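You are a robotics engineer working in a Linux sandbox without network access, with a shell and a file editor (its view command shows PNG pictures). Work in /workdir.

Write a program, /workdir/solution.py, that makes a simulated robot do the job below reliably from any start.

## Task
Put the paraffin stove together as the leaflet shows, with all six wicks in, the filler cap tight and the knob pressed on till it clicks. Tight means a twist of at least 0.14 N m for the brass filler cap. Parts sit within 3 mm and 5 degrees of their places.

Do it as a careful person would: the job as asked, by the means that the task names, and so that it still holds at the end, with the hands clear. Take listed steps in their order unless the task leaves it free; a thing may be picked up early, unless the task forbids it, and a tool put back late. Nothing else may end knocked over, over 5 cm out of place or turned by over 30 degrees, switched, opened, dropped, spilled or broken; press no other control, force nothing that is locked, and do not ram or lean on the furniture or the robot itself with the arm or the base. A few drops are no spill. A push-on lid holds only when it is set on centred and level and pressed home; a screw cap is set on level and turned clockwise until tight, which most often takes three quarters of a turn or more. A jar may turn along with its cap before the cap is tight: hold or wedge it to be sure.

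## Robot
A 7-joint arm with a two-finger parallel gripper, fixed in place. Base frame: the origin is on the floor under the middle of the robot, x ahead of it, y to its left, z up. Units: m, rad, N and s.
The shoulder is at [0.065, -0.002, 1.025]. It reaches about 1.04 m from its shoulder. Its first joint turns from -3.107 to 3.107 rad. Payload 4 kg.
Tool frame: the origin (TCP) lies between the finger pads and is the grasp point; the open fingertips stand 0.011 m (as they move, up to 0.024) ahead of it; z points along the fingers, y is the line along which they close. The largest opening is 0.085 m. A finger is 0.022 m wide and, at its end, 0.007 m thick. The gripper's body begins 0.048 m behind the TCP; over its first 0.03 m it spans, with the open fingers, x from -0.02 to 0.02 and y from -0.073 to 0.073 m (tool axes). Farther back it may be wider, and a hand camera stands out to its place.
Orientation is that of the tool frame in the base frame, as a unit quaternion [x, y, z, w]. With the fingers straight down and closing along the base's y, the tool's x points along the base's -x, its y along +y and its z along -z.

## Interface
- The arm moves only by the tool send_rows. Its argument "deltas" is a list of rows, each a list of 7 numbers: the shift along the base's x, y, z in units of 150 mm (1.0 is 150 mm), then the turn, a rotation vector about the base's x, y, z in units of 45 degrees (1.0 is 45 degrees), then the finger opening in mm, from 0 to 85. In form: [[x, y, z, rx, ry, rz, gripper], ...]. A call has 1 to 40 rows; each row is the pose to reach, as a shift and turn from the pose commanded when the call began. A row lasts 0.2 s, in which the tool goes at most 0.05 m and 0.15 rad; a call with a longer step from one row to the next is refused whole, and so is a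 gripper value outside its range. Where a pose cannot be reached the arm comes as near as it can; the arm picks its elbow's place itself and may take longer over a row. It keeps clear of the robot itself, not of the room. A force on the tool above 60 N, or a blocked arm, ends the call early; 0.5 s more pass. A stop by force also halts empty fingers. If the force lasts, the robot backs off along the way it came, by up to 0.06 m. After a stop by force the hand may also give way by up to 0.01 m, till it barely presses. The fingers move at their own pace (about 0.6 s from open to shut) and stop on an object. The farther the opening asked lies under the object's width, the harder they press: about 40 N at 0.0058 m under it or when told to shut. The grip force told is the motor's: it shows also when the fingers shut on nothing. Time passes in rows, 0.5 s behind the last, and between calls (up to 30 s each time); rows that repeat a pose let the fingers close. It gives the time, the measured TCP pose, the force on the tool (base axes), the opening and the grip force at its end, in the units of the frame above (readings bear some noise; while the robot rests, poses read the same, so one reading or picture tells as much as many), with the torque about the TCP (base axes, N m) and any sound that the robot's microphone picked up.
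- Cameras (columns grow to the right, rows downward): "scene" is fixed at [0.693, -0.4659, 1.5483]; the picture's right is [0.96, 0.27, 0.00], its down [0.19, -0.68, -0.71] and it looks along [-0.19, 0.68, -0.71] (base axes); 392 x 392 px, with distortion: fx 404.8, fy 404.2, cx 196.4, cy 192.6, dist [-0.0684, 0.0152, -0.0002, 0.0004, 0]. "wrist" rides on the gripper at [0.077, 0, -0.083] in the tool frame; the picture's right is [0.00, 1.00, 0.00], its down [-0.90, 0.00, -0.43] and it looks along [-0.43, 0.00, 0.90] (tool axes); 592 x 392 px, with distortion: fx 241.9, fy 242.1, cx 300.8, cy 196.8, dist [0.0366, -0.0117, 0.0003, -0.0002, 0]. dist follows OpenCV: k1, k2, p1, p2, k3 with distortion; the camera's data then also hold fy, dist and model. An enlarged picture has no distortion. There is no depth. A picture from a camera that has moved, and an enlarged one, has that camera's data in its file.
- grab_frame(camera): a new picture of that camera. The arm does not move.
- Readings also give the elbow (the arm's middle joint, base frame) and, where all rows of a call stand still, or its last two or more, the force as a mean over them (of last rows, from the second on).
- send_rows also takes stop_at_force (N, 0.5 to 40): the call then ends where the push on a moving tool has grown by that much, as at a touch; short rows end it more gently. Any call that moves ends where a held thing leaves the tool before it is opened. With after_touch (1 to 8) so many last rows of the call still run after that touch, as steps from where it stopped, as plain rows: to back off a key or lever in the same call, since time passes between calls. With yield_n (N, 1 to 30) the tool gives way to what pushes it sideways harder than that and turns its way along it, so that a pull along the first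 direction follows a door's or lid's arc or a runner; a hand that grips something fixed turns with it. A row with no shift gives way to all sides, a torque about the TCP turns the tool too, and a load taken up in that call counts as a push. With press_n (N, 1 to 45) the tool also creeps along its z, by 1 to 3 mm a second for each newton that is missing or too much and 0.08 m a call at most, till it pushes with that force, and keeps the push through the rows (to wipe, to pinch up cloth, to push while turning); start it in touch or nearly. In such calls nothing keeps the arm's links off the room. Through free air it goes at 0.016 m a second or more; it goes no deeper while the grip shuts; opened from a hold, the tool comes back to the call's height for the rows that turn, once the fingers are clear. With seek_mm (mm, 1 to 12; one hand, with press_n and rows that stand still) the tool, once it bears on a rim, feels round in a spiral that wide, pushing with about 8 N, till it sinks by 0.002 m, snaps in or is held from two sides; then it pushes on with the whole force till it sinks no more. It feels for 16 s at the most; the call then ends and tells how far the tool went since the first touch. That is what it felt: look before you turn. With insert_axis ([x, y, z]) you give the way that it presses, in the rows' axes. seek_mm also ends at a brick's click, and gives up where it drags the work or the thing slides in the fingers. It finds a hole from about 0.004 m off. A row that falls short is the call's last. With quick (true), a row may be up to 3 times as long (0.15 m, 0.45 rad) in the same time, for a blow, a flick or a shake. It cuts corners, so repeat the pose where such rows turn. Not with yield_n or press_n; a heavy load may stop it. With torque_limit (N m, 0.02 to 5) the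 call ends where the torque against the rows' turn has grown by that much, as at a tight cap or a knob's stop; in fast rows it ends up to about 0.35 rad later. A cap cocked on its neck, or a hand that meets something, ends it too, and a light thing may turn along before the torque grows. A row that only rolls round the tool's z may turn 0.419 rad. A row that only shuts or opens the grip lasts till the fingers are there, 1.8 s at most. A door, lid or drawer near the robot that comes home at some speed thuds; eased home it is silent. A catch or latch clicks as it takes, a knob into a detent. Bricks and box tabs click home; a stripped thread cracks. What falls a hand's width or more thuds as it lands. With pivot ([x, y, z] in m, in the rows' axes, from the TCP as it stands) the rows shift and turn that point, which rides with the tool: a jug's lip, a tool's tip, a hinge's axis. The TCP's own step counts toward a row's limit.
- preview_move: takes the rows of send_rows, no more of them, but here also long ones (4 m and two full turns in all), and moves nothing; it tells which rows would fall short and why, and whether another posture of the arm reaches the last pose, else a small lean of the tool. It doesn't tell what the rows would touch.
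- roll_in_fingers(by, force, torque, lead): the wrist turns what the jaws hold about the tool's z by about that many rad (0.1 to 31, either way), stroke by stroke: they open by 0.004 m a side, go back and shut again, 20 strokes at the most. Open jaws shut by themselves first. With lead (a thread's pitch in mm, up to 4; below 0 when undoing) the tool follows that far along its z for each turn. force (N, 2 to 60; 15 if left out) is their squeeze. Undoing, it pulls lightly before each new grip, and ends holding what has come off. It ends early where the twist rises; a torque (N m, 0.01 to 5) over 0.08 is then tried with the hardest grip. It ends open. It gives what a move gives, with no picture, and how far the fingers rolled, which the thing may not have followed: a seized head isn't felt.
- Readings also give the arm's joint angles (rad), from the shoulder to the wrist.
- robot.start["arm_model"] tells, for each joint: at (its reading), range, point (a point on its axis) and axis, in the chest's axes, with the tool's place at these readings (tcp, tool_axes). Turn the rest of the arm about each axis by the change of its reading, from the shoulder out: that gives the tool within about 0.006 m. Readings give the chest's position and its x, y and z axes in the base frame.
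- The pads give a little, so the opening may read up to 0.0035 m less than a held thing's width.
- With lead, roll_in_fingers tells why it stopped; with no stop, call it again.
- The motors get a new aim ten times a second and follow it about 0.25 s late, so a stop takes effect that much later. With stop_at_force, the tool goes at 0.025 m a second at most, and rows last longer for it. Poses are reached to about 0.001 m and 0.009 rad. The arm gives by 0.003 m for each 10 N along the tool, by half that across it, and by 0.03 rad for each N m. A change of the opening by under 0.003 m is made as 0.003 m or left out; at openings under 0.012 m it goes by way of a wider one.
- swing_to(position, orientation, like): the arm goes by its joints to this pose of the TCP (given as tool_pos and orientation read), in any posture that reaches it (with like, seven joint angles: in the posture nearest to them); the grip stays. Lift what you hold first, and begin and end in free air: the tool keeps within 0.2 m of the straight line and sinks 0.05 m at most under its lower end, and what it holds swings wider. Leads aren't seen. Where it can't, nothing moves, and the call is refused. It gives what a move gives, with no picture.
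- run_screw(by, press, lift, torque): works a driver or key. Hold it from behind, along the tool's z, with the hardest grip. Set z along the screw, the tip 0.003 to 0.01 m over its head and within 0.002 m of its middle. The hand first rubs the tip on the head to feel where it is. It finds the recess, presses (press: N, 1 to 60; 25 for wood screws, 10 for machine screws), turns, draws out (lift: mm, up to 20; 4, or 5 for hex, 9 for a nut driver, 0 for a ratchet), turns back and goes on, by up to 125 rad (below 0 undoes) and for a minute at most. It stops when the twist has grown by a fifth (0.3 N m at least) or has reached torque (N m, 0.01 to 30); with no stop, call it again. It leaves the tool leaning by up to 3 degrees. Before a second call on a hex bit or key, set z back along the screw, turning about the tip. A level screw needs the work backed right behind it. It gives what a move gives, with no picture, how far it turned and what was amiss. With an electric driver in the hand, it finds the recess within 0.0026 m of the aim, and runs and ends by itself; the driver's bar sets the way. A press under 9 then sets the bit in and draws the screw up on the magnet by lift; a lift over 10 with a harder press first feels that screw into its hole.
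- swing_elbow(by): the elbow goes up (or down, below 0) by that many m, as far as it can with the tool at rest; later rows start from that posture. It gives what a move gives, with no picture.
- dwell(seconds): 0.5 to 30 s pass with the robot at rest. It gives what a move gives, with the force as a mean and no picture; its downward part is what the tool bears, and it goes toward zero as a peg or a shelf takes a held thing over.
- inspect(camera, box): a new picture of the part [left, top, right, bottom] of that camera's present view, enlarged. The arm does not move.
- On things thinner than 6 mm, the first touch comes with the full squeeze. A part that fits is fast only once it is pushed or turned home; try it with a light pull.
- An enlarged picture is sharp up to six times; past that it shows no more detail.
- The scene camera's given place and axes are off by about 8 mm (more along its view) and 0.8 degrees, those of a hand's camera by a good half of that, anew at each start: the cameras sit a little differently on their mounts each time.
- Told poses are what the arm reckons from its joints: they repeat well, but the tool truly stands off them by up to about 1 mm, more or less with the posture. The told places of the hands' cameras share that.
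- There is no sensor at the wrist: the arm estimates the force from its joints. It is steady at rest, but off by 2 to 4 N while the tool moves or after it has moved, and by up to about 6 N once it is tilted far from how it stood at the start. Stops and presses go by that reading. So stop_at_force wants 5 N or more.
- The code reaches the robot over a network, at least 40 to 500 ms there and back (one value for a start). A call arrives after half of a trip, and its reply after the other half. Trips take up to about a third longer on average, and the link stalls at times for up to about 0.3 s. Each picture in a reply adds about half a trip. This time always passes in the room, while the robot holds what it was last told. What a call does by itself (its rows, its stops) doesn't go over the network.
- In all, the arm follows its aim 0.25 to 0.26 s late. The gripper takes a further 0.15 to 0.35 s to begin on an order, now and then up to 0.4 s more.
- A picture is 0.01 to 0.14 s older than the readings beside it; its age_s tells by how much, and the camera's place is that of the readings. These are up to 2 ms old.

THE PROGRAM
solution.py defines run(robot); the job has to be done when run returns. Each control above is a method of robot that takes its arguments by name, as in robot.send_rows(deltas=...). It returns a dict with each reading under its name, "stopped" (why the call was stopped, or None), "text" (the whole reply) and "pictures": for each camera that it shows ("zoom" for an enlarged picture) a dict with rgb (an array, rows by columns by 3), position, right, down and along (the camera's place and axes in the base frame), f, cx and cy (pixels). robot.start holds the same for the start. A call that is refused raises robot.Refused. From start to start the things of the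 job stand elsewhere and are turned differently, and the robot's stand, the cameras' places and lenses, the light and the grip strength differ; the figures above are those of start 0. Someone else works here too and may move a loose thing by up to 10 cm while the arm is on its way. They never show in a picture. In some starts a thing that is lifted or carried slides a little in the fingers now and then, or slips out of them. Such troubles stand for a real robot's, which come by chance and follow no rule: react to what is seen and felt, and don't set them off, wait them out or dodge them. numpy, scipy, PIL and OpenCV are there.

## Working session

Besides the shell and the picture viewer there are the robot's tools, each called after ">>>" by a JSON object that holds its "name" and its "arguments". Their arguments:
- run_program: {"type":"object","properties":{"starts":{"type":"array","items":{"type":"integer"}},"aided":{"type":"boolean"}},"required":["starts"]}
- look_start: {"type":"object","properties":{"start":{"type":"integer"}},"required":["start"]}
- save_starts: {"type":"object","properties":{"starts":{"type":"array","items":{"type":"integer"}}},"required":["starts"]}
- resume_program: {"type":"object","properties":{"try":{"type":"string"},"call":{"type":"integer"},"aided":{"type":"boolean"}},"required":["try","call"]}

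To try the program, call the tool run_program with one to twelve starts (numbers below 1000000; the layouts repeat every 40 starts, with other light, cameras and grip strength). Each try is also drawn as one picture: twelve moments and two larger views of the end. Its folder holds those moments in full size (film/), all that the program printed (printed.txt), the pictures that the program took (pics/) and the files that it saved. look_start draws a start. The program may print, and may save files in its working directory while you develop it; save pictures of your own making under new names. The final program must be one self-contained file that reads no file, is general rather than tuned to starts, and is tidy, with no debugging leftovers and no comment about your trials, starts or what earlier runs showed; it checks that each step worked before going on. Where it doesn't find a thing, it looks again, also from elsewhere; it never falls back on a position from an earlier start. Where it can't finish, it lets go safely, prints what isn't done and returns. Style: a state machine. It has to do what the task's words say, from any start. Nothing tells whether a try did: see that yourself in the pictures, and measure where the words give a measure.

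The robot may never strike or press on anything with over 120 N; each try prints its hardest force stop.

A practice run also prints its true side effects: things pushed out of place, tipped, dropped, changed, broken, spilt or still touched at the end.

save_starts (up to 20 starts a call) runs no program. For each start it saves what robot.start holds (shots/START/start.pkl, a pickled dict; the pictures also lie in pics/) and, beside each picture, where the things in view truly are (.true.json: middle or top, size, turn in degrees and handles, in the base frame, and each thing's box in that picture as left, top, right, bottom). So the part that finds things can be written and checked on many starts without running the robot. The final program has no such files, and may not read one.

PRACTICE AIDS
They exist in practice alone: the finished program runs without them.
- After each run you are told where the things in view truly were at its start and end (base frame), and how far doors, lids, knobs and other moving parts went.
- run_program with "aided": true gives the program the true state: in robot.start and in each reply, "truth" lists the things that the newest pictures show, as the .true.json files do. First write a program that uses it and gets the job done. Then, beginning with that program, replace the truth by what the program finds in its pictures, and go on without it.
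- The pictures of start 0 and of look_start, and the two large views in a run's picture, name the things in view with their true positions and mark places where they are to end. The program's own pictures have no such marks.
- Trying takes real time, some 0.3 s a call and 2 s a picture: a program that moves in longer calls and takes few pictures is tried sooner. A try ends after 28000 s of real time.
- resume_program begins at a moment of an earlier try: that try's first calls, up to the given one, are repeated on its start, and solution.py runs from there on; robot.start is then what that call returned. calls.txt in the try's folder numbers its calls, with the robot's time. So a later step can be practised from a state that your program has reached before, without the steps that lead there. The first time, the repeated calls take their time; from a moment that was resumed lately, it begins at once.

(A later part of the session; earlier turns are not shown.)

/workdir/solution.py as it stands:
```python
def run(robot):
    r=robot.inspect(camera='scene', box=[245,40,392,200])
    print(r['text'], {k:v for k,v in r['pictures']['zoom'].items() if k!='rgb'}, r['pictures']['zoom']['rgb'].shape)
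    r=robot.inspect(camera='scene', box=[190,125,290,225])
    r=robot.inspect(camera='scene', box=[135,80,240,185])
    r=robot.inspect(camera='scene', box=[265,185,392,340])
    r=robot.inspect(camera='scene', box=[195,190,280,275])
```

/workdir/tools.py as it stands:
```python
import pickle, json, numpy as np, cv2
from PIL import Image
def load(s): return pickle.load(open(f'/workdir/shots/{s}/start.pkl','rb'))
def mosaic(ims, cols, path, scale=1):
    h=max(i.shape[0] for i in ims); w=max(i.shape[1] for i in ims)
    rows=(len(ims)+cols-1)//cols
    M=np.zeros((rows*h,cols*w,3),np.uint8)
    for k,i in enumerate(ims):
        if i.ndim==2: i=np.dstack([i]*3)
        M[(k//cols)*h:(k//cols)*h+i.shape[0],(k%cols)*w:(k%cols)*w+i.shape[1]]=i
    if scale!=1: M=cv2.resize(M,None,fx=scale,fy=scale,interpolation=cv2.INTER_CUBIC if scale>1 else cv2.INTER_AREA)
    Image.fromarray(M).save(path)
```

View /workdir/tmp/m.png

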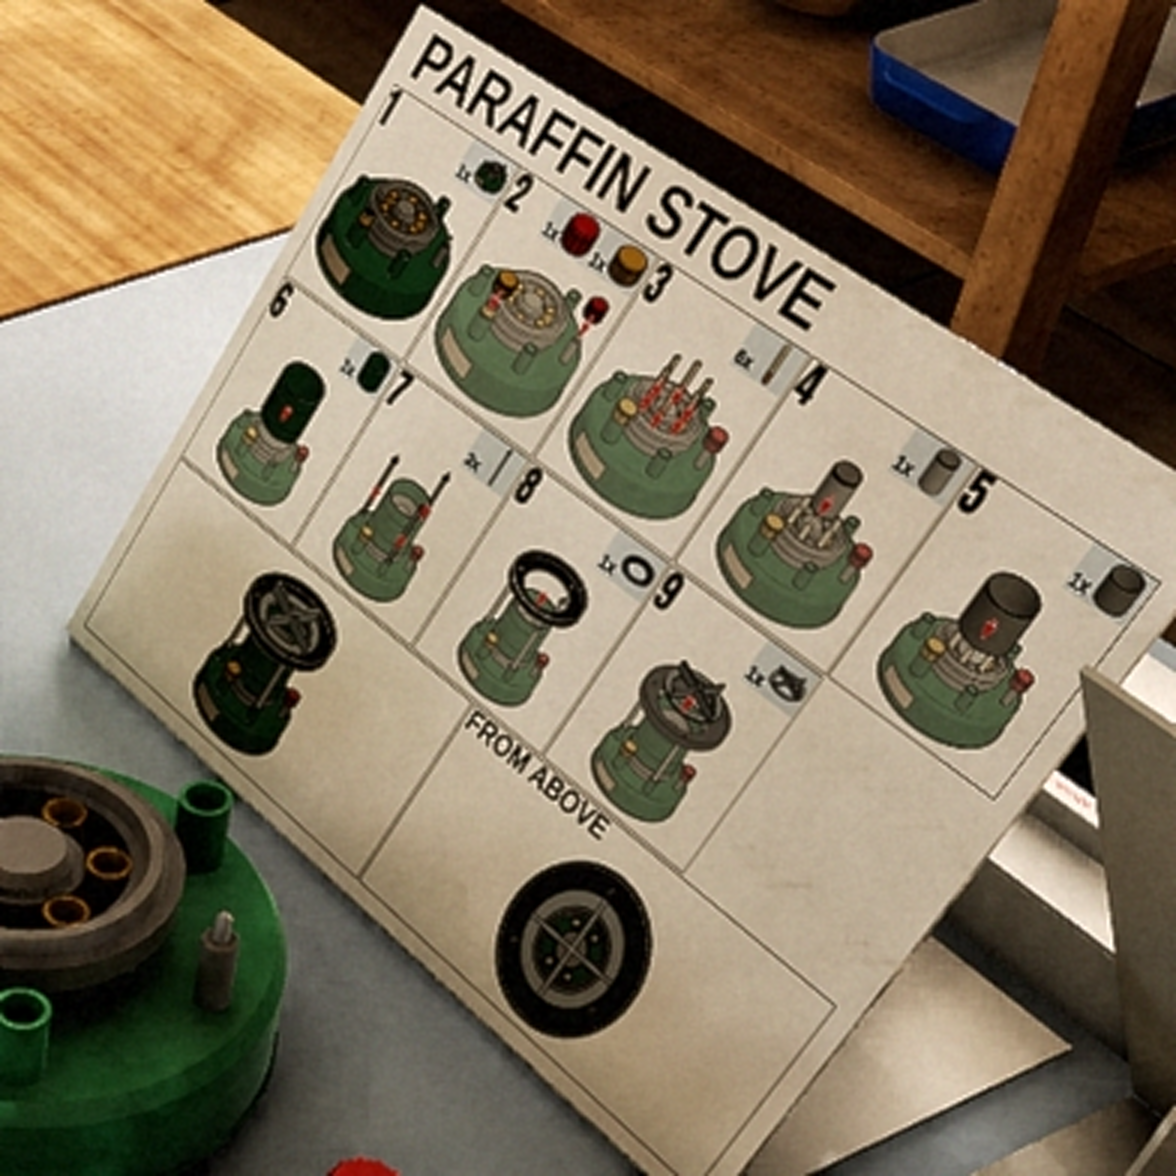

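View /workdir/tmp/m2.png

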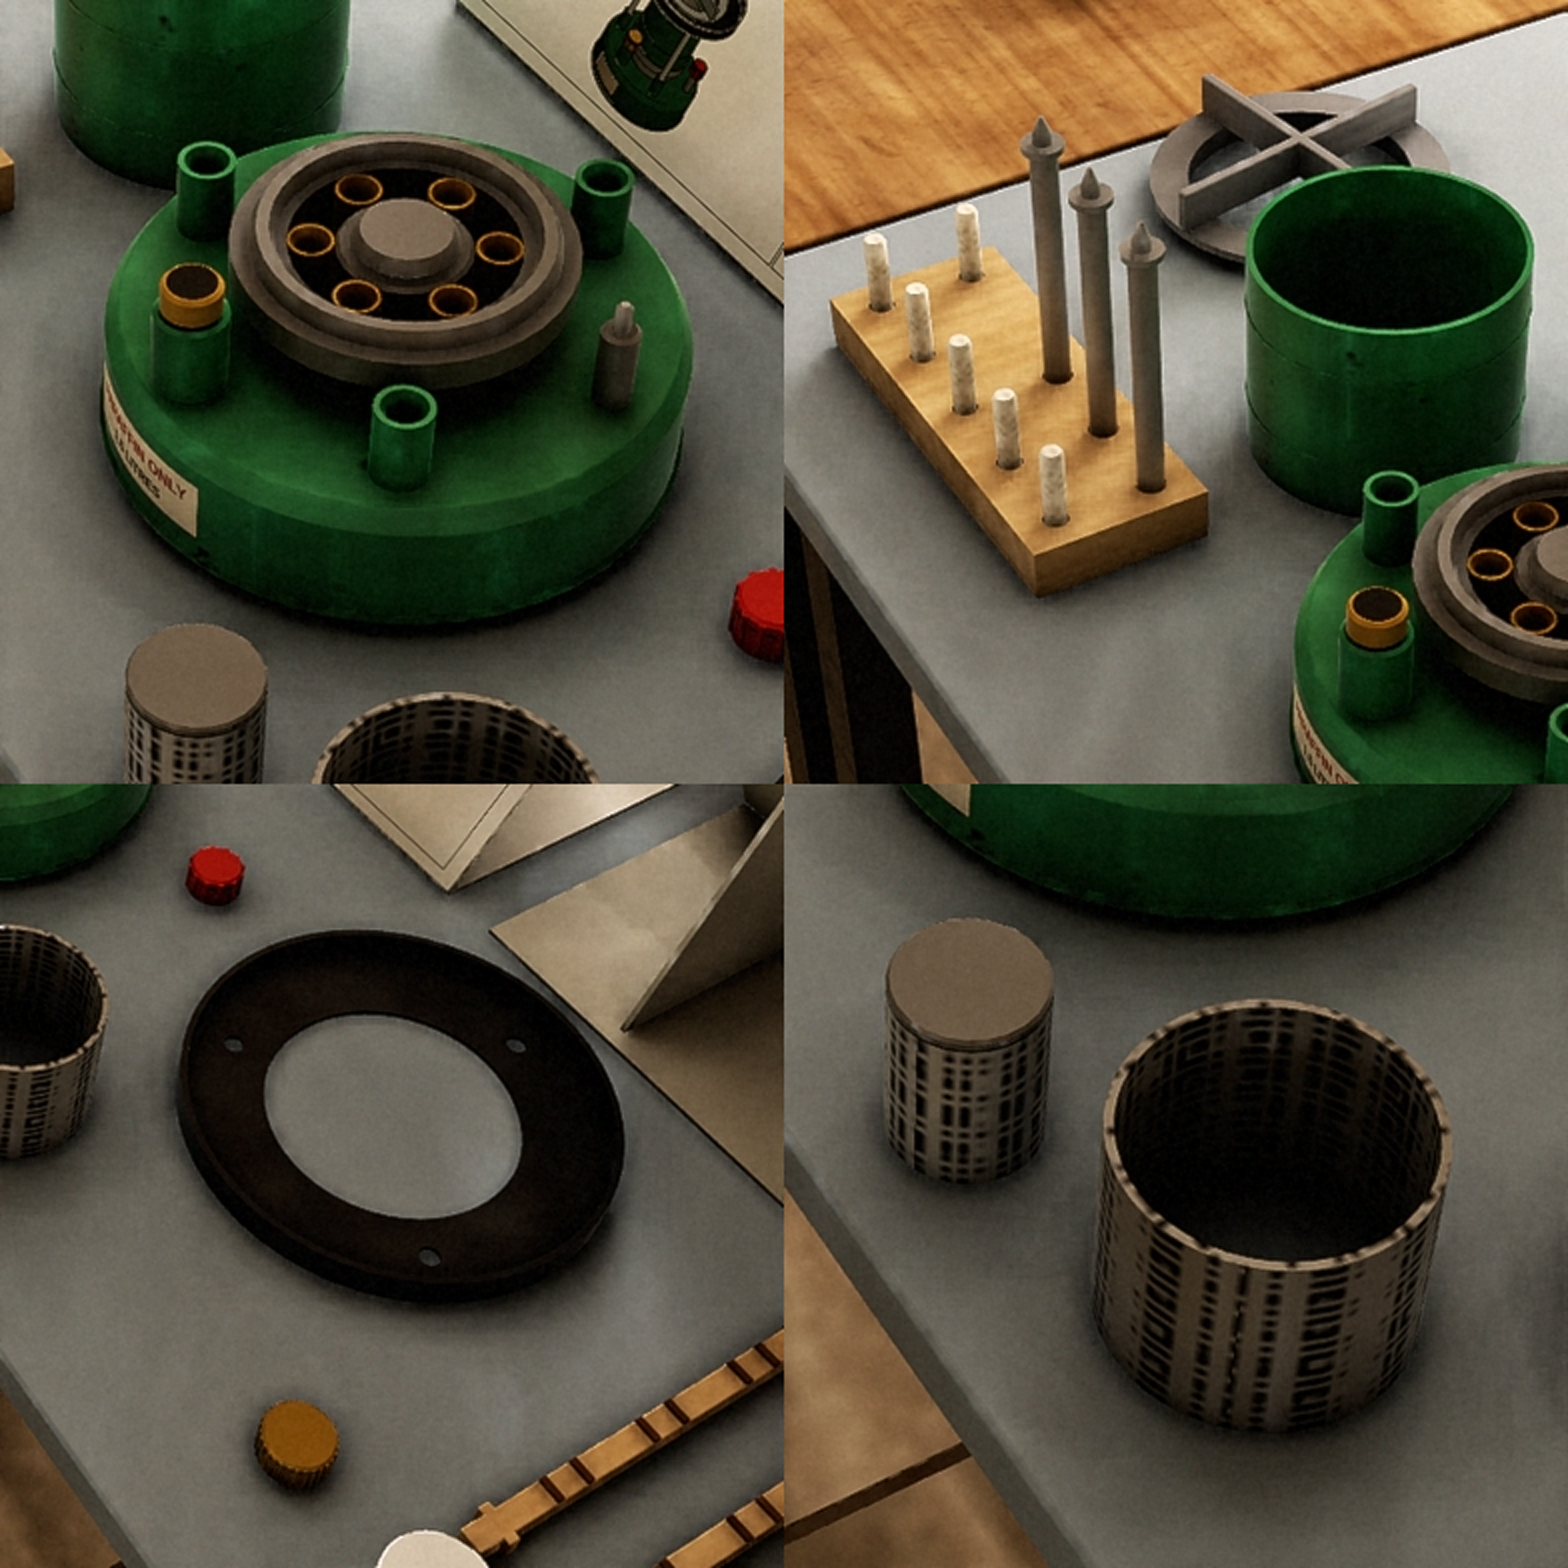

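View /workdir/runs/003_start0/film.png

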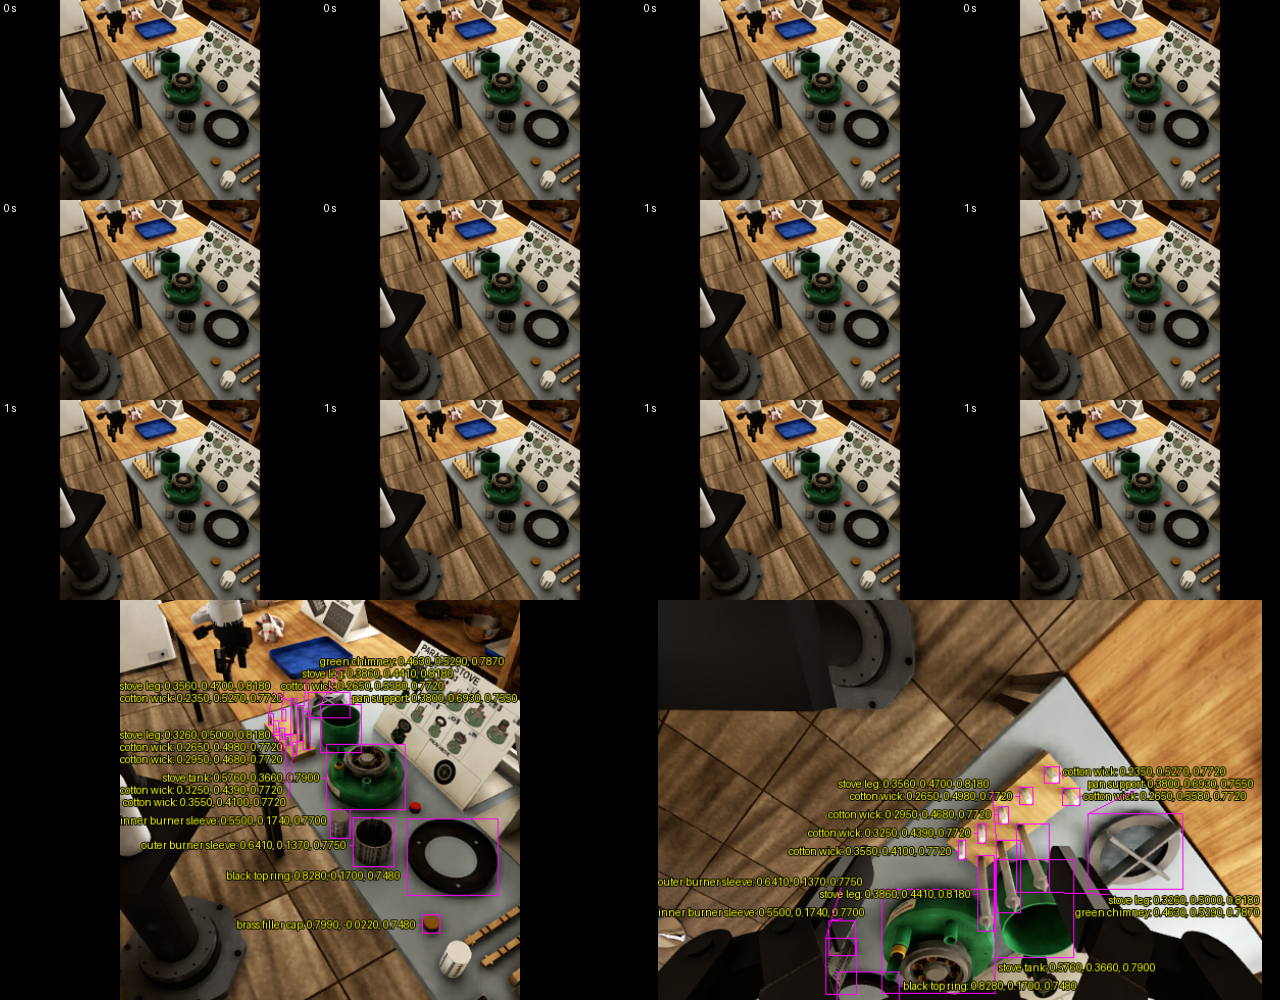

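```bash
cd /workdir; python3 -c "
from tools import *
for s in range(20):
    d=load(s)
    T={}
    for c in ['scene','wrist']:
        for t in json.load(open(f'shots/{s}/pics/000_{c}.true.json'))['things']:
            T[(t['name'],tuple(t['centre']))]=t
    print('==',s,d['tool_pos'],d['orientation'],d['joint angles'],'sh',d['chest position'],'scene',d['pictures']['scene']['position'],d['pictures']['scene']['f'],d['pictures']['wrist']['f'], d['pictures']['scene']['rgb'].shape, d['pictures']['wrist']['rgb'].shape)
    out=[]
    seen=set()
    for (n,c),t in T.items():
        if n in seen: continue
        seen.add(n)
        out.append('%s %s r%.2f y%d'%(n.split()[-1] if 'sleeve' not in n else n[:5],list(c[:2]),np.hypot(c[0]-.065,c[1]),t['yaw'])+(' z%.3f'%c[2] if 'tank' in n else ''))
    print('   ','; '.join(out), len(T))
"; python3 -c "
from tools import *
S={}
for s in range(20):
    for t in json.load(open(f'shots/{s}/pics/000_scene.true.json'))['things']:
        S.setdefault(t['name'],set()).add((tuple(t['size']),tuple(t['foot_top_z'])))
for k,v in S.items(): print(k,v)
"
```

```text
== 0 [0.2039, 0.4128, 1.0038] [0.0, 1.0, 0.0, 0.0] [1.215, 0.344, -0.024, 1.578, 0.009, 1.22, 1.901] sh [0.0001, 0.0002, 1.0249] scene [ 0.693  -0.4659  1.5483] 404.8 241.9 (392, 392, 3) (392, 592, 3)
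    tank [0.576, 0.366] r0.63 y-48 z0.790; wick [0.235, 0.527] r0.55 y-44; leg [0.326, 0.5] r0.56 y-44; inner [0.55, 0.174] r0.52 y-64; outer [0.641, 0.137] r0.59 y-44; chimney [0.463, 0.529] r0.66 y-43; ring [0.828, 0.17] r0.78 y-44; support [0.38, 0.693] r0.76 y145; cap [0.799, -0.022] r0.73 y68 16
== 1 [0.2007, 0.3185, 1.1021] [0.002, 1.0, -0.001, 0.0] [1.15, 0.086, -0.002, 1.59, 0.002, 1.468, 1.986] sh [-0.0001, 0.0, 1.0248] scene [ 0.5449 -0.5048  1.4643] 394.4 241.9 (392, 392, 3) (392, 592, 3)
    tank [0.499, 0.439] r0.62 y-46 z0.790; wick [0.155, 0.589] r0.60 y-47; leg [0.245, 0.558] r0.59 y-47; inner [0.614, 0.143] r0.57 y-28; outer [0.543, 0.23] r0.53 y-43; chimney [0.351, 0.595] r0.66 y-139; ring [0.779, 0.215] r0.75 y-43; support [0.285, 0.801] r0.83 y-97; cap [0.656, 0.058] r0.59 y-45 16
== 2 [0.1878, 0.3915, 1.0881] [0.0, 1.0, -0.001, 0.0] [1.248, 0.241, -0.007, 1.445, 0.002, 1.457, 1.887] sh [-0.0002, 0.0002, 1.0248] scene [ 0.8758 -0.3237  1.5906] 378.0 241.9 (392, 392, 3) (392, 592, 3)
    tank [0.583, 0.428] r0.67 y-45 z0.790; wick [0.224, 0.607] r0.63 y-46; leg [0.314, 0.578] r0.63 y-46; inner [0.671, 0.146] r0.62 y-22; outer [0.619, 0.231] r0.60 y-45; chimney [0.499, 0.613] r0.75 y-47; ring [0.842, 0.205] r0.80 y-52; support [0.45, 0.807] r0.89 y-159; cap [0.713, 0.083] r0.65 y53 16
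== 3 [0.2489, 0.3866, 1.0505] [0.0, 1.0, 0.0, 0.0] [1.098, 0.298, -0.019, 1.489, 0.005, 1.356, 2.023] sh [-0.0, -0.0, 1.0248] scene [ 0.637  -0.6803  1.777 ] 492.9 241.9 (392, 392, 3) (392, 592, 3)
    tank [0.371, 0.357] r0.47 y-45 z0.790; wick [0.04, 0.564] r0.56 y-50; leg [0.127, 0.528] r0.53 y-50; inner [0.47, 0.078] r0.41 y-51; outer [0.399, 0.149] r0.37 y-42; chimney [0.285, 0.532] r0.58 y-47; ring [0.601, 0.163] r0.56 y-45; support [0.189, 0.682] r0.69 y-164; cap [0.507, 0.294] r0.53 y-37 16
== 4 [0.4784, 0.1553, 1.0659] [-0.001, 1.0, 0.0, 0.001] [-0.147, 0.428, -0.78, 1.379, 0.3, 1.454, 2.52] sh [0.0, 0.0002, 1.0247] scene [-0.4189  0.6305  1.4359] 350.5 241.9 (392, 392, 3) (392, 592, 3)
    tank [0.477, 0.322] r0.52 y-45 z0.790; wick [0.158, 0.452] r0.46 y-41; leg [0.25, 0.43] r0.47 y-41; inner [0.565, 0.015] r0.50 y-35; outer [0.497, 0.109] r0.45 y-45; chimney [0.368, 0.495] r0.58 y22; ring [0.708, 0.135] r0.66 y-48; support [0.317, 0.718] r0.76 y-88; cap [0.659, -0.093] r0.60 y7 16
== 5 [0.1109, 0.4452, 1.0745] [-0.001, 1.0, 0.0, 0.0] [1.552, 0.328, 0.141, 1.368, -0.045, 1.447, 1.731] sh [-0.0001, -0.0002, 1.0246] scene [ 0.5675 -0.8324  1.6674] 492.9 241.9 (392, 392, 3) (392, 592, 3)
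    tank [0.442, 0.357] r0.52 y-45 z0.790; wick [0.09, 0.521] r0.52 y-45; leg [0.18, 0.493] r0.51 y-45; inner [0.546, 0.065] r0.49 y-83; outer [0.467, 0.145] r0.43 y-47; chimney [0.326, 0.512] r0.57 y-40; ring [0.672, 0.163] r0.63 y-45; support [0.245, 0.67] r0.69 y-144; cap [0.615, -0.055] r0.55 y55 16
== 6 [0.4369, 0.1429, 1.0544] [0.0, 1.0, 0.0, 0.0] [-0.377, 0.414, -1.08, 1.539, 0.368, 1.408, 2.414] sh [-0.0001, -0.0001, 1.025] scene [-0.355   0.3538  1.6068] 378.7 241.9 (392, 392, 3) (392, 592, 3)
    tank [0.442, 0.357] r0.52 y-45 z0.790; wick [0.094, 0.504] r0.50 y-47; leg [0.184, 0.472] r0.49 y-47; inner [0.552, 0.071] r0.49 y-117; outer [0.478, 0.16] r0.44 y-45; chimney [0.308, 0.509] r0.56 y45; ring [0.672, 0.163] r0.63 y-45; support [0.208, 0.652] r0.67 y-54; cap [0.634, -0.066] r0.57 y97 16
== 7 [0.4499, 0.0878, 1.0998] [0.0, 1.0, 0.001, 0.001] [-0.469, 0.339, -0.979, 1.429, 0.279, 1.518, 2.646] sh [0.0001, -0.0, 1.0248] scene [-0.123   0.382   1.6656] 410.8 241.9 (392, 392, 3) (392, 592, 3)
    tank [0.583, 0.286] r0.59 y-45 z0.790; wick [0.257, 0.416] r0.46 y-49; leg [0.345, 0.381] r0.47 y-49; inner [0.683, 0.027] r0.62 y45; outer [0.619, 0.089] r0.56 y-45; chimney [0.505, 0.47] r0.64 y-45; ring [0.845, 0.075] r0.78 y-43; support [0.433, 0.617] r0.72 y39; cap [0.643, -0.03] r0.58 y14 16
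== 8 [0.387, 0.2481, 1.1126] [0.0, 1.0, 0.0, 0.0] [0.564, 0.236, -0.11, 1.377, 0.024, 1.531, 2.471] sh [-0.0, 0.0002, 1.0249] scene [-0.4884  0.4164  1.5359] 374.7 241.9 (392, 392, 3) (392, 592, 3)
    tank [0.425, 0.431] r0.56 y-43 z0.790; wick [0.092, 0.566] r0.57 y-40; leg [0.184, 0.545] r0.56 y-40; inner [0.529, 0.145] r0.49 y-118; outer [0.468, 0.224] r0.46 y-47; chimney [0.314, 0.598] r0.65 y30; ring [0.672, 0.233] r0.65 y-45; support [0.177, 0.798] r0.81 y-128; cap [0.575, 0.088] r0.52 y-98 16
== 9 [0.4401, -0.0007, 1.081] [0.0, 1.0, 0.0, 0.0] [-0.923, 0.592, -1.571, 1.534, 0.592, 1.6, 2.513] sh [-0.0, -0.0002, 1.0247] scene [-0.3598  0.477   2.0025] 433.7 241.9 (392, 392, 3) (392, 592, 3)
    tank [0.513, 0.357] r0.57 y-45 z0.790; wick [0.15, 0.55] r0.56 y-31; leg [0.244, 0.545] r0.57 y-31; inner [0.602, 0.059] r0.54 y116; outer [0.531, 0.14] r0.49 y48; chimney [0.419, 0.535] r0.64 y-45; ring [0.742, 0.163] r0.70 y-45; support [0.392, 0.769] r0.84 y122; cap [0.725, -0.026] r0.66 y-64; knob [0.651, -0.017] r0.59 y7 16
== 10 [0.0642, 0.3704, 1.101] [0.0, 1.0, -0.001, -0.001] [1.529, 0.14, -0.031, 1.529, 0.003, 1.473, 1.583] sh [0.0001, 0.0, 1.0251] scene [ 0.7835 -0.4123  1.5582] 378.7 241.9 (392, 392, 3) (392, 592, 3)
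    tank [0.544, 0.398] r0.62 y-44 z0.790; wick [0.186, 0.528] r0.54 y-45; leg [0.276, 0.499] r0.54 y-45; inner [0.65, 0.092] r0.59 y-20; outer [0.565, 0.171] r0.53 y134; chimney [0.427, 0.595] r0.70 y-30; ring [0.778, 0.198] r0.74 y-45; support [0.394, 0.81] r0.87 y42; cap [0.721, -0.027] r0.66 y160 16
== 11 [0.3602, 0.2899, 1.0438] [-0.002, 1.0, 0.0, 0.0] [0.663, 0.278, -0.134, 1.543, 0.037, 1.323, 2.344] sh [0.0, 0.0001, 1.0248] scene [-0.3729  0.5457  1.4867] 397.3 241.9 (392, 392, 3) (392, 592, 3)
    tank [0.561, 0.338] r0.60 y-45 z0.790; wick [0.176, 0.49] r0.50 y-48; leg [0.265, 0.457] r0.50 y-48; inner [0.624, 0.042] r0.56 y-49; outer [0.584, 0.124] r0.53 y-45; chimney [0.451, 0.496] r0.63 y-39; ring [0.795, 0.113] r0.74 y-42; support [0.303, 0.704] r0.74 y43; cap [0.726, -0.031] r0.66 y42 16
== 12 [0.3569, 0.2894, 1.108] [0.0, 1.0, 0.0, 0.0] [0.761, 0.241, -0.009, 1.379, 0.002, 1.52, 2.372] sh [-0.0, -0.0, 1.0248] scene [ 0.5927 -0.3424  1.7056] 392.3 241.9 (392, 392, 3) (392, 592, 3)
    tank [0.45, 0.387] r0.55 y-47 z0.790; wick [0.092, 0.496] r0.50 y-45; leg [0.182, 0.467] r0.48 y-45; inner [0.507, 0.06] r0.45 y61; outer [0.493, 0.183] r0.47 y-47; chimney [0.316, 0.525] r0.58 y34; ring [0.69, 0.145] r0.64 y-45; support [0.196, 0.728] r0.74 y136; cap [0.615, 0.013] r0.55 y-23 16
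== 13 [0.4969, -0.0338, 1.0832] [-0.001, 1.0, 0.001, 0.001] [2.255, -0.81, 1.426, 1.403, 0.824, 1.789, 2.482] sh [-0.0, -0.0, 1.0247] scene [-0.3848  0.4313  1.4745] 379.6 241.9 (392, 392, 3) (392, 592, 3)
    tank [0.513, 0.286] r0.53 y-45 z0.790; wick [0.186, 0.449] r0.47 y-60; leg [0.266, 0.398] r0.45 y-60; inner [0.592, 0.002] r0.53 y-148; outer [0.549, 0.089] r0.49 y-45; chimney [0.381, 0.473] r0.57 y-35; ring [0.749, 0.063] r0.69 y-49; support [0.27, 0.608] r0.64 y-127; cap [0.656, -0.051] r0.59 y-48 16
== 14 [0.4142, 0.2003, 1.0518] [-0.001, 1.0, -0.001, 0.001] [0.044, 0.302, -0.634, 1.545, 0.185, 1.354, 2.449] sh [0.0001, 0.0001, 1.0248] scene [-0.8555  0.4885  2.2285] 492.9 241.9 (392, 392, 3) (392, 592, 3)
    tank [0.477, 0.393] r0.57 y-45 z0.790; wick [0.134, 0.564] r0.57 y-48; leg [0.223, 0.531] r0.55 y-48; inner [0.618, 0.314] r0.64 y44; outer [0.45, 0.175] r0.42 y-133; chimney [0.351, 0.568] r0.64 y154; ring [0.706, 0.187] r0.67 y-45; support [0.249, 0.8] r0.82 y-83; cap [0.682, -0.037] r0.62 y84; knob [0.611, 0.046] r0.55 y97 15
== 15 [0.4388, 0.1369, 1.0549] [-0.001, 1.0, 0.0, 0.0] [-0.398, 0.417, -1.093, 1.539, 0.372, 1.412, 2.426] sh [-0.0001, -0.0001, 1.0248] scene [-0.6895  0.4752  1.6782] 492.9 241.9 (392, 392, 3) (392, 592, 3)
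    tank [0.548, 0.393] r0.62 y-45 z0.790; wick [0.246, 0.535] r0.56 y-55; leg [0.331, 0.492] r0.56 y-55; inner [0.631, 0.105] r0.58 y-55; outer [0.568, 0.172] r0.53 y134; chimney [0.419, 0.589] r0.69 y-53; ring [0.762, 0.23] r0.73 y-132; support [0.317, 0.755] r0.80 y170; cap [0.692, 0.053] r0.63 y-26 16
== 16 [0.1628, 0.4301, 1.0416] [0.0, 1.0, 0.0, 0.0] [1.265, 0.333, -0.096, 1.47, 0.031, 1.34, 1.778] sh [-0.0001, 0.0001, 1.0249] scene [ 0.5692 -0.3845  1.6406] 409.8 241.9 (392, 392, 3) (392, 592, 3)
    tank [0.492, 0.343] r0.55 y-45 z0.790; wick [0.168, 0.484] r0.49 y-46; leg [0.258, 0.455] r0.49 y-46; inner [0.686, 0.355] r0.72 y-141; outer [0.543, 0.142] r0.50 y-51; chimney [0.417, 0.552] r0.65 y-48; ring [0.742, 0.163] r0.70 y-45; support [0.331, 0.728] r0.78 y-21; cap [0.667, 0.032] r0.60 y-135 16
== 17 [0.279, 0.3703, 1.0157] [0.001, 1.0, 0.0, 0.0] [1.019, 0.319, -0.017, 1.573, 0.007, 1.25, 2.101] sh [-0.0, 0.0001, 1.025] scene [ 0.767  -0.5064  1.4573] 385.4 241.9 (392, 392, 3) (392, 592, 3)
    tank [0.548, 0.322] r0.58 y-45 z0.790; wick [0.234, 0.442] r0.47 y-45; leg [0.324, 0.415] r0.49 y-45; inner [0.635, 0.021] r0.57 y-44; outer [0.584, 0.125] r0.53 y-45; chimney [0.425, 0.487] r0.61 y-52; ring [0.778, 0.127] r0.72 y-45; support [0.236, 0.637] r0.66 y39; cap [0.715, -0.044] r0.65 y-51 16
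== 18 [0.4772, -0.0103, 1.0421] [0.0, 1.0, 0.0, 0.0] [2.239, -0.827, 1.421, 1.581, 0.822, 1.676, 2.363] sh [0.0001, -0.0, 1.025] scene [-0.1832  0.5533  1.6837] 387.4 241.9 (392, 392, 3) (392, 592, 3)
    tank [0.565, 0.344] r0.61 y-47 z0.790; wick [0.223, 0.457] r0.48 y-45; leg [0.313, 0.429] r0.50 y-45; inner [0.755, -0.073] r0.69 y-52; outer [0.576, 0.113] r0.52 y-42; chimney [0.412, 0.501] r0.61 y129; ring [0.773, 0.144] r0.72 y-47; support [0.296, 0.662] r0.70 y-12; cap [0.66, 0.023] r0.60 y-173 16
== 19 [0.3521, 0.2958, 1.0208] [0.0, 1.0, 0.0, 0.0] [0.747, 0.284, -0.054, 1.606, 0.016, 1.251, 2.337] sh [-0.0002, -0.0001, 1.0248] scene [-0.6537  0.8298  1.6497] 492.9 241.9 (392, 392, 3) (392, 592, 3)
    tank [0.477, 0.393] r0.57 y-45 z0.790; wick [0.128, 0.571] r0.57 y-45; leg [0.218, 0.542] r0.56 y-45; inner [0.571, 0.122] r0.52 y-50; outer [0.513, 0.195] r0.49 y-45; chimney [0.361, 0.55] r0.62 y147; ring [0.729, 0.178] r0.69 y-43; support [0.258, 0.73] r0.76 y-169; cap [0.647, 0.026] r0.58 y39 16
stove tank {((0.208, 0.208, 0.1), (0.74, 0.84))}
cotton wick {((0.01, 0.01, 0.054), (0.745, 0.799))}
stove leg {((0.018, 0.018, 0.147), (0.745, 0.892))}
inner burner sleeve {((0.046, 0.046, 0.06), (0.74, 0.8))}
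outer burner sleeve {((0.089, 0.089, 0.07), (0.74, 0.81))}
green chimney {((0.118, 0.118, 0.095), (0.74, 0.835))}
black top ring {((0.21, 0.207, 0.017), (0.74, 0.757))}
pan support {((0.142, 0.142, 0.031), (0.74, 0.771))}
brass filler cap {((0.032, 0.032, 0.017), (0.74, 0.757))}
red wick knob {((0.028, 0.028, 0.018), (0.74, 0.758))}
```

```bash
cd /workdir; mkdir -p exp; cat > exp/base0.py <<'EOF'
import numpy as np, cv2, pickle, time, os
from scipy.spatial.transform import Rotation as Rot
CAM_POS=np.array([0.077,0,-0.083])
def down(heading):
    c,s=np.cos(heading),np.sin(heading)
    return np.array([[c,s,0],[s,-c,0],[0,0,-1.]])
class Arm:
    def __init__(s,robot):
        s.r=robot; s.take(robot.start); s.cp,s.cR=s.p.copy(),s.R.copy(); s.g=85; s.shots=[]
    def take(s,r):
        s.last=r
        s.p=np.array(r['tool_pos']); s.R=Rot.from_quat(r['orientation']).as_matrix()
        return r
    def go(s,p,R=None,g=None,step=0.04,hold=1,**kw):
        R=s.cR if R is None else R
        g=s.g if g is None else g
        d=np.array(p)-s.cp; w=Rot.from_matrix(R@s.cR.T).as_rotvec()
        n=int(max(1,np.ceil(np.linalg.norm(d)/step),np.ceil(np.linalg.norm(w)/0.14)))
        rows=[list(d*k/n/0.15)+list(w*k/n/(np.pi/4))+[g] for k in range(1,n+1)]
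        rows+=[rows[-1]]*hold
        t=time.time()
        r=s.take(s.r.send_rows(deltas=rows,**kw)); s.g=g
        s.cp,s.cR=np.array(p,float),R
        print('go',np.round(p,4),'err mm',np.round((s.p-p)*1e3,2),'rot mrad',np.round(Rot.from_matrix(s.R@R.T).as_rotvec()*1e3,1),r['joint angles'],r['wrist_force'],r['stopped'],'t',r['clock'],round(time.time()-t,2),list(r['pictures']))
        return r
    def zoom(s,X,half,tag):
        Rc=s.R@np.array([[0,1,0],[-.9029,0,-.4301],[-.4301,0,.9029]]).T
        c=s.p+s.R@CAM_POS
        q=Rc.T@(np.array(X)-c)
        u,v=300.8+241.9*q[0]/q[2],196.8+241.9*q[1]/q[2]
        h=max(half/q[2]*241.9,33)
        box=[int(max(0,u-h*1.5)),int(max(0,v-h)),int(min(592,u+h*1.5)),int(min(392,v+h))]
        t=time.time()
        r=s.r.inspect(camera='wrist',box=box)
        z=r['pictures']['zoom']
        print('zoom',tag,box,z['f'],z['cx'],z['cy'],z['rgb'].shape,round(time.time()-t,2), list(r.keys()))
        s.shots.append(dict(tag=tag,p=s.p.copy(),R=s.R.copy(),box=box,q=s.last['joint angles'],**z))
    def frame(s,tag):
        r=s.r.grab_frame(camera='wrist'); z=r['pictures']['wrist']
        s.shots.append(dict(tag=tag,p=s.p.copy(),R=s.R.copy(),**z))
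    def look(s,X,heading,dist,tilt=0):
        """camera axis through X"""
        R=down(heading)@Rot.from_rotvec([0,tilt,0]).as_matrix()
        ax=R@np.array([-.4301,0,.9029])
        s.go(np.array(X)-ax*dist-R@CAM_POS,R)
EOF
cat exp/base0.py > solution.py; cat >> solution.py <<'EOF'
def run(robot):
    print(os.getcwd(), os.listdir('.'))
    a=Arm(robot)
    print(robot.start['truth'] if 'truth' in robot.start else None)
    T=np.array([0.576,0.366,0.83])
    a.go([0.4,0.3,1.1],down(np.radians(170)))
    print(a.last['text'])
    for h,tilt in [(170,0),(125,0),(80,0),(35,0),(-10,0),(-55,0),(-100,0),(-55,.44),(35,.44),(125,.44)]:
        a.look(T,np.radians(h),0.21,tilt)
        a.frame('tankf')
        a.zoom(T,0.10,'tank')
    a.go([0.5,0.3,1.15],down(np.radians(125)))
    pickle.dump(a.shots,open('shots.pkl','wb'))
EOF
```

```text
(no output)
```

>>> {"name": "run_program", "arguments": {"starts": [0], "aided": true}}

```text
start 0: the program ran to its end; ended at 33 s after 32 calls; force stops 0; side effects: none; picture: runs/004_start0/film.png
truly, at the start (base frame, m): stove tank middle [0.576, 0.366, 0.79], turned -48.0 degrees; cotton wick middle [0.235, 0.527, 0.772], turned -44.0 degrees; cotton wick middle [0.265, 0.498, 0.772], turned -44.0 degrees; cotton wick middle [0.295, 0.468, 0.772], turned -44.0 degrees; cotton wick middle [0.325, 0.439, 0.772], turned -44.0 degrees; cotton wick middle [0.355, 0.41, 0.772], turned -44.0 degrees; cotton wick middle [0.265, 0.558, 0.772], turned -44.0 degrees; stove leg middle [0.326, 0.5, 0.818], turned -44.0 degrees; stove leg middle [0.356, 0.47, 0.818], turned -44.0 degrees; stove leg middle [0.386, 0.441, 0.818], turned -44.0 degrees; inner burner sleeve middle [0.55, 0.174, 0.77], turned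 -64.0 degrees; outer burner sleeve middle [0.641, 0.137, 0.775], turned -44.0 degrees; green chimney middle [0.463, 0.529, 0.787], turned -43.0 degrees; black top ring middle [0.828, 0.17, 0.748], turned -44.0 degrees; pan support middle [0.38, 0.693, 0.755], turned 145.0 degrees; brass filler cap middle [0.799, -0.022, 0.748], turned 68.0 degrees
truly, at the end (base frame, m): stove tank middle [0.576, 0.366, 0.79], turned -48.0 degrees; cotton wick middle [0.235, 0.527, 0.772], turned -44.0 degrees; cotton wick middle [0.265, 0.498, 0.772], turned -44.0 degrees; cotton wick middle [0.295, 0.468, 0.772], turned -44.0 degrees; cotton wick middle [0.325, 0.439, 0.772], turned -44.0 degrees; cotton wick middle [0.355, 0.41, 0.772], turned -44.0 degrees; cotton wick middle [0.265, 0.558, 0.772], turned -44.0 degrees; stove leg middle [0.326, 0.5, 0.818], turned -44.0 degrees; stove leg middle [0.356, 0.47, 0.818], turned -44.0 degrees; stove leg middle [0.386, 0.441, 0.818], turned -44.0 degrees; inner burner sleeve middle [0.55, 0.174, 0.77], turned -64.0 degrees; outer burner sleeve middle [0.641, 0.137, 0.775], turned -44.0 degrees; green chimney middle [0.463, 0.529, 0.787], turned -43.0 degrees; black top ring middle [0.828, 0.17, 0.748], turned -44.0 degrees; pan support middle [0.38, 0.693, 0.755], turned 145.0 degrees; brass filler cap middle [0.799, -0.022, 0.748], turned 68.0 degrees
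, '1.71 times; it has an f, cx and cy of its own', 'truth', 'pictures']
go [0.5869 0.3736 0.9366] err mm [-0.01  0.06 -0.71] rot mrad [1.9 0.6 2.9] [0.806, 0.944, 0.576, 0.785, -0.459, 1.506, 0.202] [-0.3, -1.7, -1.0] None t 12.2 0.95 []
zoom tank [127, 81, 474, 312] 414.5 296.2 196.7 (393, 592, 3) 0.45 ['stopped', 'text', '1.71 times; it has an f, cx and cy of its own', 'truth', 'pictures']
go [0.5891 0.3637 0.9366] err mm [-0.42 -0.29  0.09] rot mrad [ 2.  -0.2 -3.7] [0.846, 0.953, 0.728, 0.82, -0.574, 1.518, -0.515] [0.6, -1.9, 0.4] None t 14.9 0.95 []
zoom tank [127, 81, 473, 311] 416.2 297.1 197.5 (393, 592, 3) 0.46 ['stopped', 'text', '1.72 times; it has an f, cx and cy of its own', 'truth', 'pictures']
go [0.5836 0.3551 0.9366] err mm [-0.14 -0.09 -0.11] rot mrad [ 0.9 -2.7  4. ] [0.902, 0.958, 0.878, 0.885, -0.684, 1.529, -1.22] [0.9, -1.3, -0.7] None t 17.5 0.93 []
zoom tank [128, 81, 473, 312] 414.5 296.2 196.7 (393, 592, 3) 0.44 ['stopped', 'text', '1.71 times; it has an f, cx and cy of its own', 'truth', 'pictures']
go [0.5737 0.3529 0.9366] err mm [-0.39  0.12 -0.51] rot mrad [ 2.8 -0.2  0.4] [0.967, 0.974, 1.023, 0.946, -0.787, 1.548, -1.948] [0.5, -1.2, -1.1] None t 20.0 0.91 []
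zoom tank [127, 81, 473, 312] 414.5 297.0 196.7 (393, 592, 3) 0.46 ['stopped', 'text', '1.71 times; it has an f, cx and cy of its own', 'truth', 'pictures']
go [0.5569 0.3933 0.9321] err mm [ 0.13 -0.52 -0.33] rot mrad [ 0.8 -1.2  1.8] [1.183, 1.082, 1.035, 0.81, -0.424, 1.524, -1.48] [0.3, -1.1, 1.1] None t 22.7 1.06 []
zoom tank [127, 82, 473, 312] 416.2 297.1 195.9 (393, 592, 3) 0.46 ['stopped', 'text', '1.72 times; it has an f, cx and cy of its own', 'truth', 'pictures']
go [0.5487 0.3469 0.9321] err mm [-0.38 -0.57  0.87] rot mrad [ 2.1 -3.5 -0.5] [0.871, 0.529, 0.382, 1.67, -0.391, 0.555, 0.321] [1.1, -0.8, -1.8] None t 26.4 1.41 []
zoom tank [128, 81, 472, 311] 416.2 297.1 197.5 (393, 592, 3) 0.44 ['stopped', 'text', '1.72 times; it has an f, cx and cy of its own', 'truth', 'pictures']
go [0.5951 0.3387 0.9321] err mm [-0.73 -0.58 -0.03] rot mrad [-3.9  2.8  4.3] [0.291, 0.969, -0.202, 0.784, -0.262, 1.496, 1.801] [-0.8, -2.1, -0.7] None t 30.1 1.41 []
zoom tank [129, 81, 475, 311] 416.2 293.8 197.5 (393, 592, 3) 0.42 ['stopped', 'text', '1.72 times; it has an f, cx and cy of its own', 'truth', 'pictures']
go [0.5  0.3  1.15] err mm [-0.1 -0.8  0.8] rot mrad [-0.9 -1.8 -0.5] [0.579, 0.572, -0.042, 0.735, 0.024, 1.831, 1.573] [0.4, 1.3, 0.3] None t 32.9 1.0 []
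```

```bash
cd /workdir; ls runs/004_start0; head -c 600 runs/004_start0/printed.txt; echo; grep -v '^zoom' runs/004_start0/printed.txt | sed -n 3,26p | cut -c1-250; python3 -c "
from tools import *
S=pickle.load(open('runs/004_start0/shots.pkl','rb'))
z=[s['rgb'] for s in S if s['tag']=='tank']
mosaic([z[0],z[3],z[7],z[8]],2,'tmp/m.png',1.4)
z=[s['rgb'] for s in S if s['tag']=='tankf']
mosaic([z[0],z[8]],2,'tmp/m2.png',1.2)
"
```

```text
calls.txt
film
film.png
pics
printed.txt
shots.pkl
solution.py
/workdir/runs/004_start0 ['.link', 'solution.py', 'printed.txt', 'pics']
[{'name': 'stove tank', 'centre': [0.576, 0.366, 0.79], 'size': [0.208, 0.208, 0.1], 'yaw': -48.0, 'tilt': 0, 'foot_top_z': [0.74, 0.84]}, {'name': 'cotton wick', 'centre': [0.235, 0.527, 0.772], 'size': [0.01, 0.01, 0.054], 'yaw': -44.0, 'tilt': 0, 'foot_top_z': [0.745, 0.799]}, {'name': 'cotton wick', 'centre': [0.265, 0.498, 0.772], 'size': [0.01, 0.01, 0.054], 'yaw': -44.0, 'tilt': 0, 'foot_top_z': [0.745, 0.799]}, {'name': 'cotton wick', 'centre': [0.295, 0.468, 0.772], 'size': [0.01, 0.01, 0.054], 'yaw': -44.0, 'til
go [0.4 0.3 1.1] err mm [ 0.5 -1.  -0.2] rot mrad [ 1.8 -2.2  2.3] [0.808, 0.333, 0.134, 1.279, -0.044, 1.529, 2.29] [-0.4, 0.9, -0.1] None t 2.2 1.16 []
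clock: 2.2
tool_pos: [0.4005, 0.299, 1.0998]
orientation: [0.086, 0.996, 0.001, 0.001]
wrist_force: [-0.4, 0.9, -0.1]
moment: [-0.11, 0.19, 0.18]
gripper_width: 0.0852
grasp_force: 0.1
joint angles: [0.808, 0.333, 0.134, 1.279, -0.044, 1.529, 2.29]
elbow: [0.1599, 0.096, 1.4219]
joints allow a turn about the tool's z of: [6.109, -0.873]
chest position: [0.0001, 0.0002, 1.0249]
chest axes: [[1.0, -0.0001, 0.0], [0.0001, 1.0, 0.0], [0.0, 0.0, 1.0]]
go [0.5629 0.3683 0.9366] err mm [-0.28  0.29  0.29] rot mrad [-0.3 -4.   4.3] [0.682, 0.84, 0.127, 0.922, -0.096, 1.382, 2.391] [1.0, -1.4, 1.8] None t 4.6 1.16 []
go [0.5684 0.3769 0.9366] err mm [-0.36 -0.01 -0.41] rot mrad [-0.9 -1.8  1.3] [0.75, 0.876, 0.302, 0.864, -0.23, 1.428, 1.662] [0.0, -0.8, -0.9] None t 7.1 1.12 []
go [0.5783 0.3791 0.9366] err mm [-0.01 -0.32  0.09] rot mrad [-2.8  0.2  0.4] [0.778, 0.916, 0.428, 0.805, -0.337, 1.473, 0.923] [-0.4, -1.6, -0.2] None t 9.6 1.02 []
go [0.5869 0.3736 0.9366] err mm [-0.01  0.06 -0.71] rot mrad [1.9 0.6 2.9] [0.806, 0.944, 0.576, 0.785, -0.459, 1.506, 0.202] [-0.3, -1.7, -1.0] None t 12.2 0.95 []
go [0.5891 0.3637 0.9366] err mm [-0.42 -0.29  0.09] rot mrad [ 2.  -0.2 -3.7] [0.846, 0.953, 0.728, 0.82, -0.574, 1.518, -0.515] [0.6, -1.9, 0.4] None t 14.9 0.95 []
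go [0.5836 0.3551 0.9366] err mm [-0.14 -0.09 -0.11] rot mrad [ 0.9 -2.7  4. ] [0.902, 0.958, 0.878, 0.885, -0.684, 1.529, -1.22] [0.9, -1.3, -0.7] None t 17.5 0.93 []
go [0.5737 0.3529 0.9366] err mm [-0.39  0.12 -0.51] rot mrad [ 2.8 -0.2  0.4] [0.967, 0.974, 1.023, 0.946, -0.787, 1.548, -1.948] [0.5, -1.2, -1.1] None t 20.0 0.91 []
go [0.5569 0.3933 0.9321] err mm [ 0.13 -0.52 -0.33] rot mrad [ 0.8 -1.2  1.8] [1.183, 1.082, 1.035, 0.81, -0.424, 1.524, -1.48] [0.3, -1.1, 1.1] None t 22.7 1.06 []
go [0.5487 0.3469 0.9321] err mm [-0.38 -0.57  0.87] rot mrad [ 2.1 -3.5 -0.5] [0.871, 0.529, 0.382, 1.67, -0.391, 0.555, 0.321] [1.1, -0.8, -1.8] None t 26.4 1.41 []
go [0.5951 0.3387 0.9321] err mm [-0.73 -0.58 -0.03] rot mrad [-3.9  2.8  4.3] [0.291, 0.969, -0.202, 0.784, -0.262, 1.496, 1.801] [-0.8, -2.1, -0.7] None t 30.1 1.41 []
go [0.5  0.3  1.15] err mm [-0.1 -0.8  0.8] rot mrad [-0.9 -1.8 -0.5] [0.579, 0.572, -0.042, 0.735, 0.024, 1.831, 1.573] [0.4, 1.3, 0.3] None t 32.9 1.0 []
```

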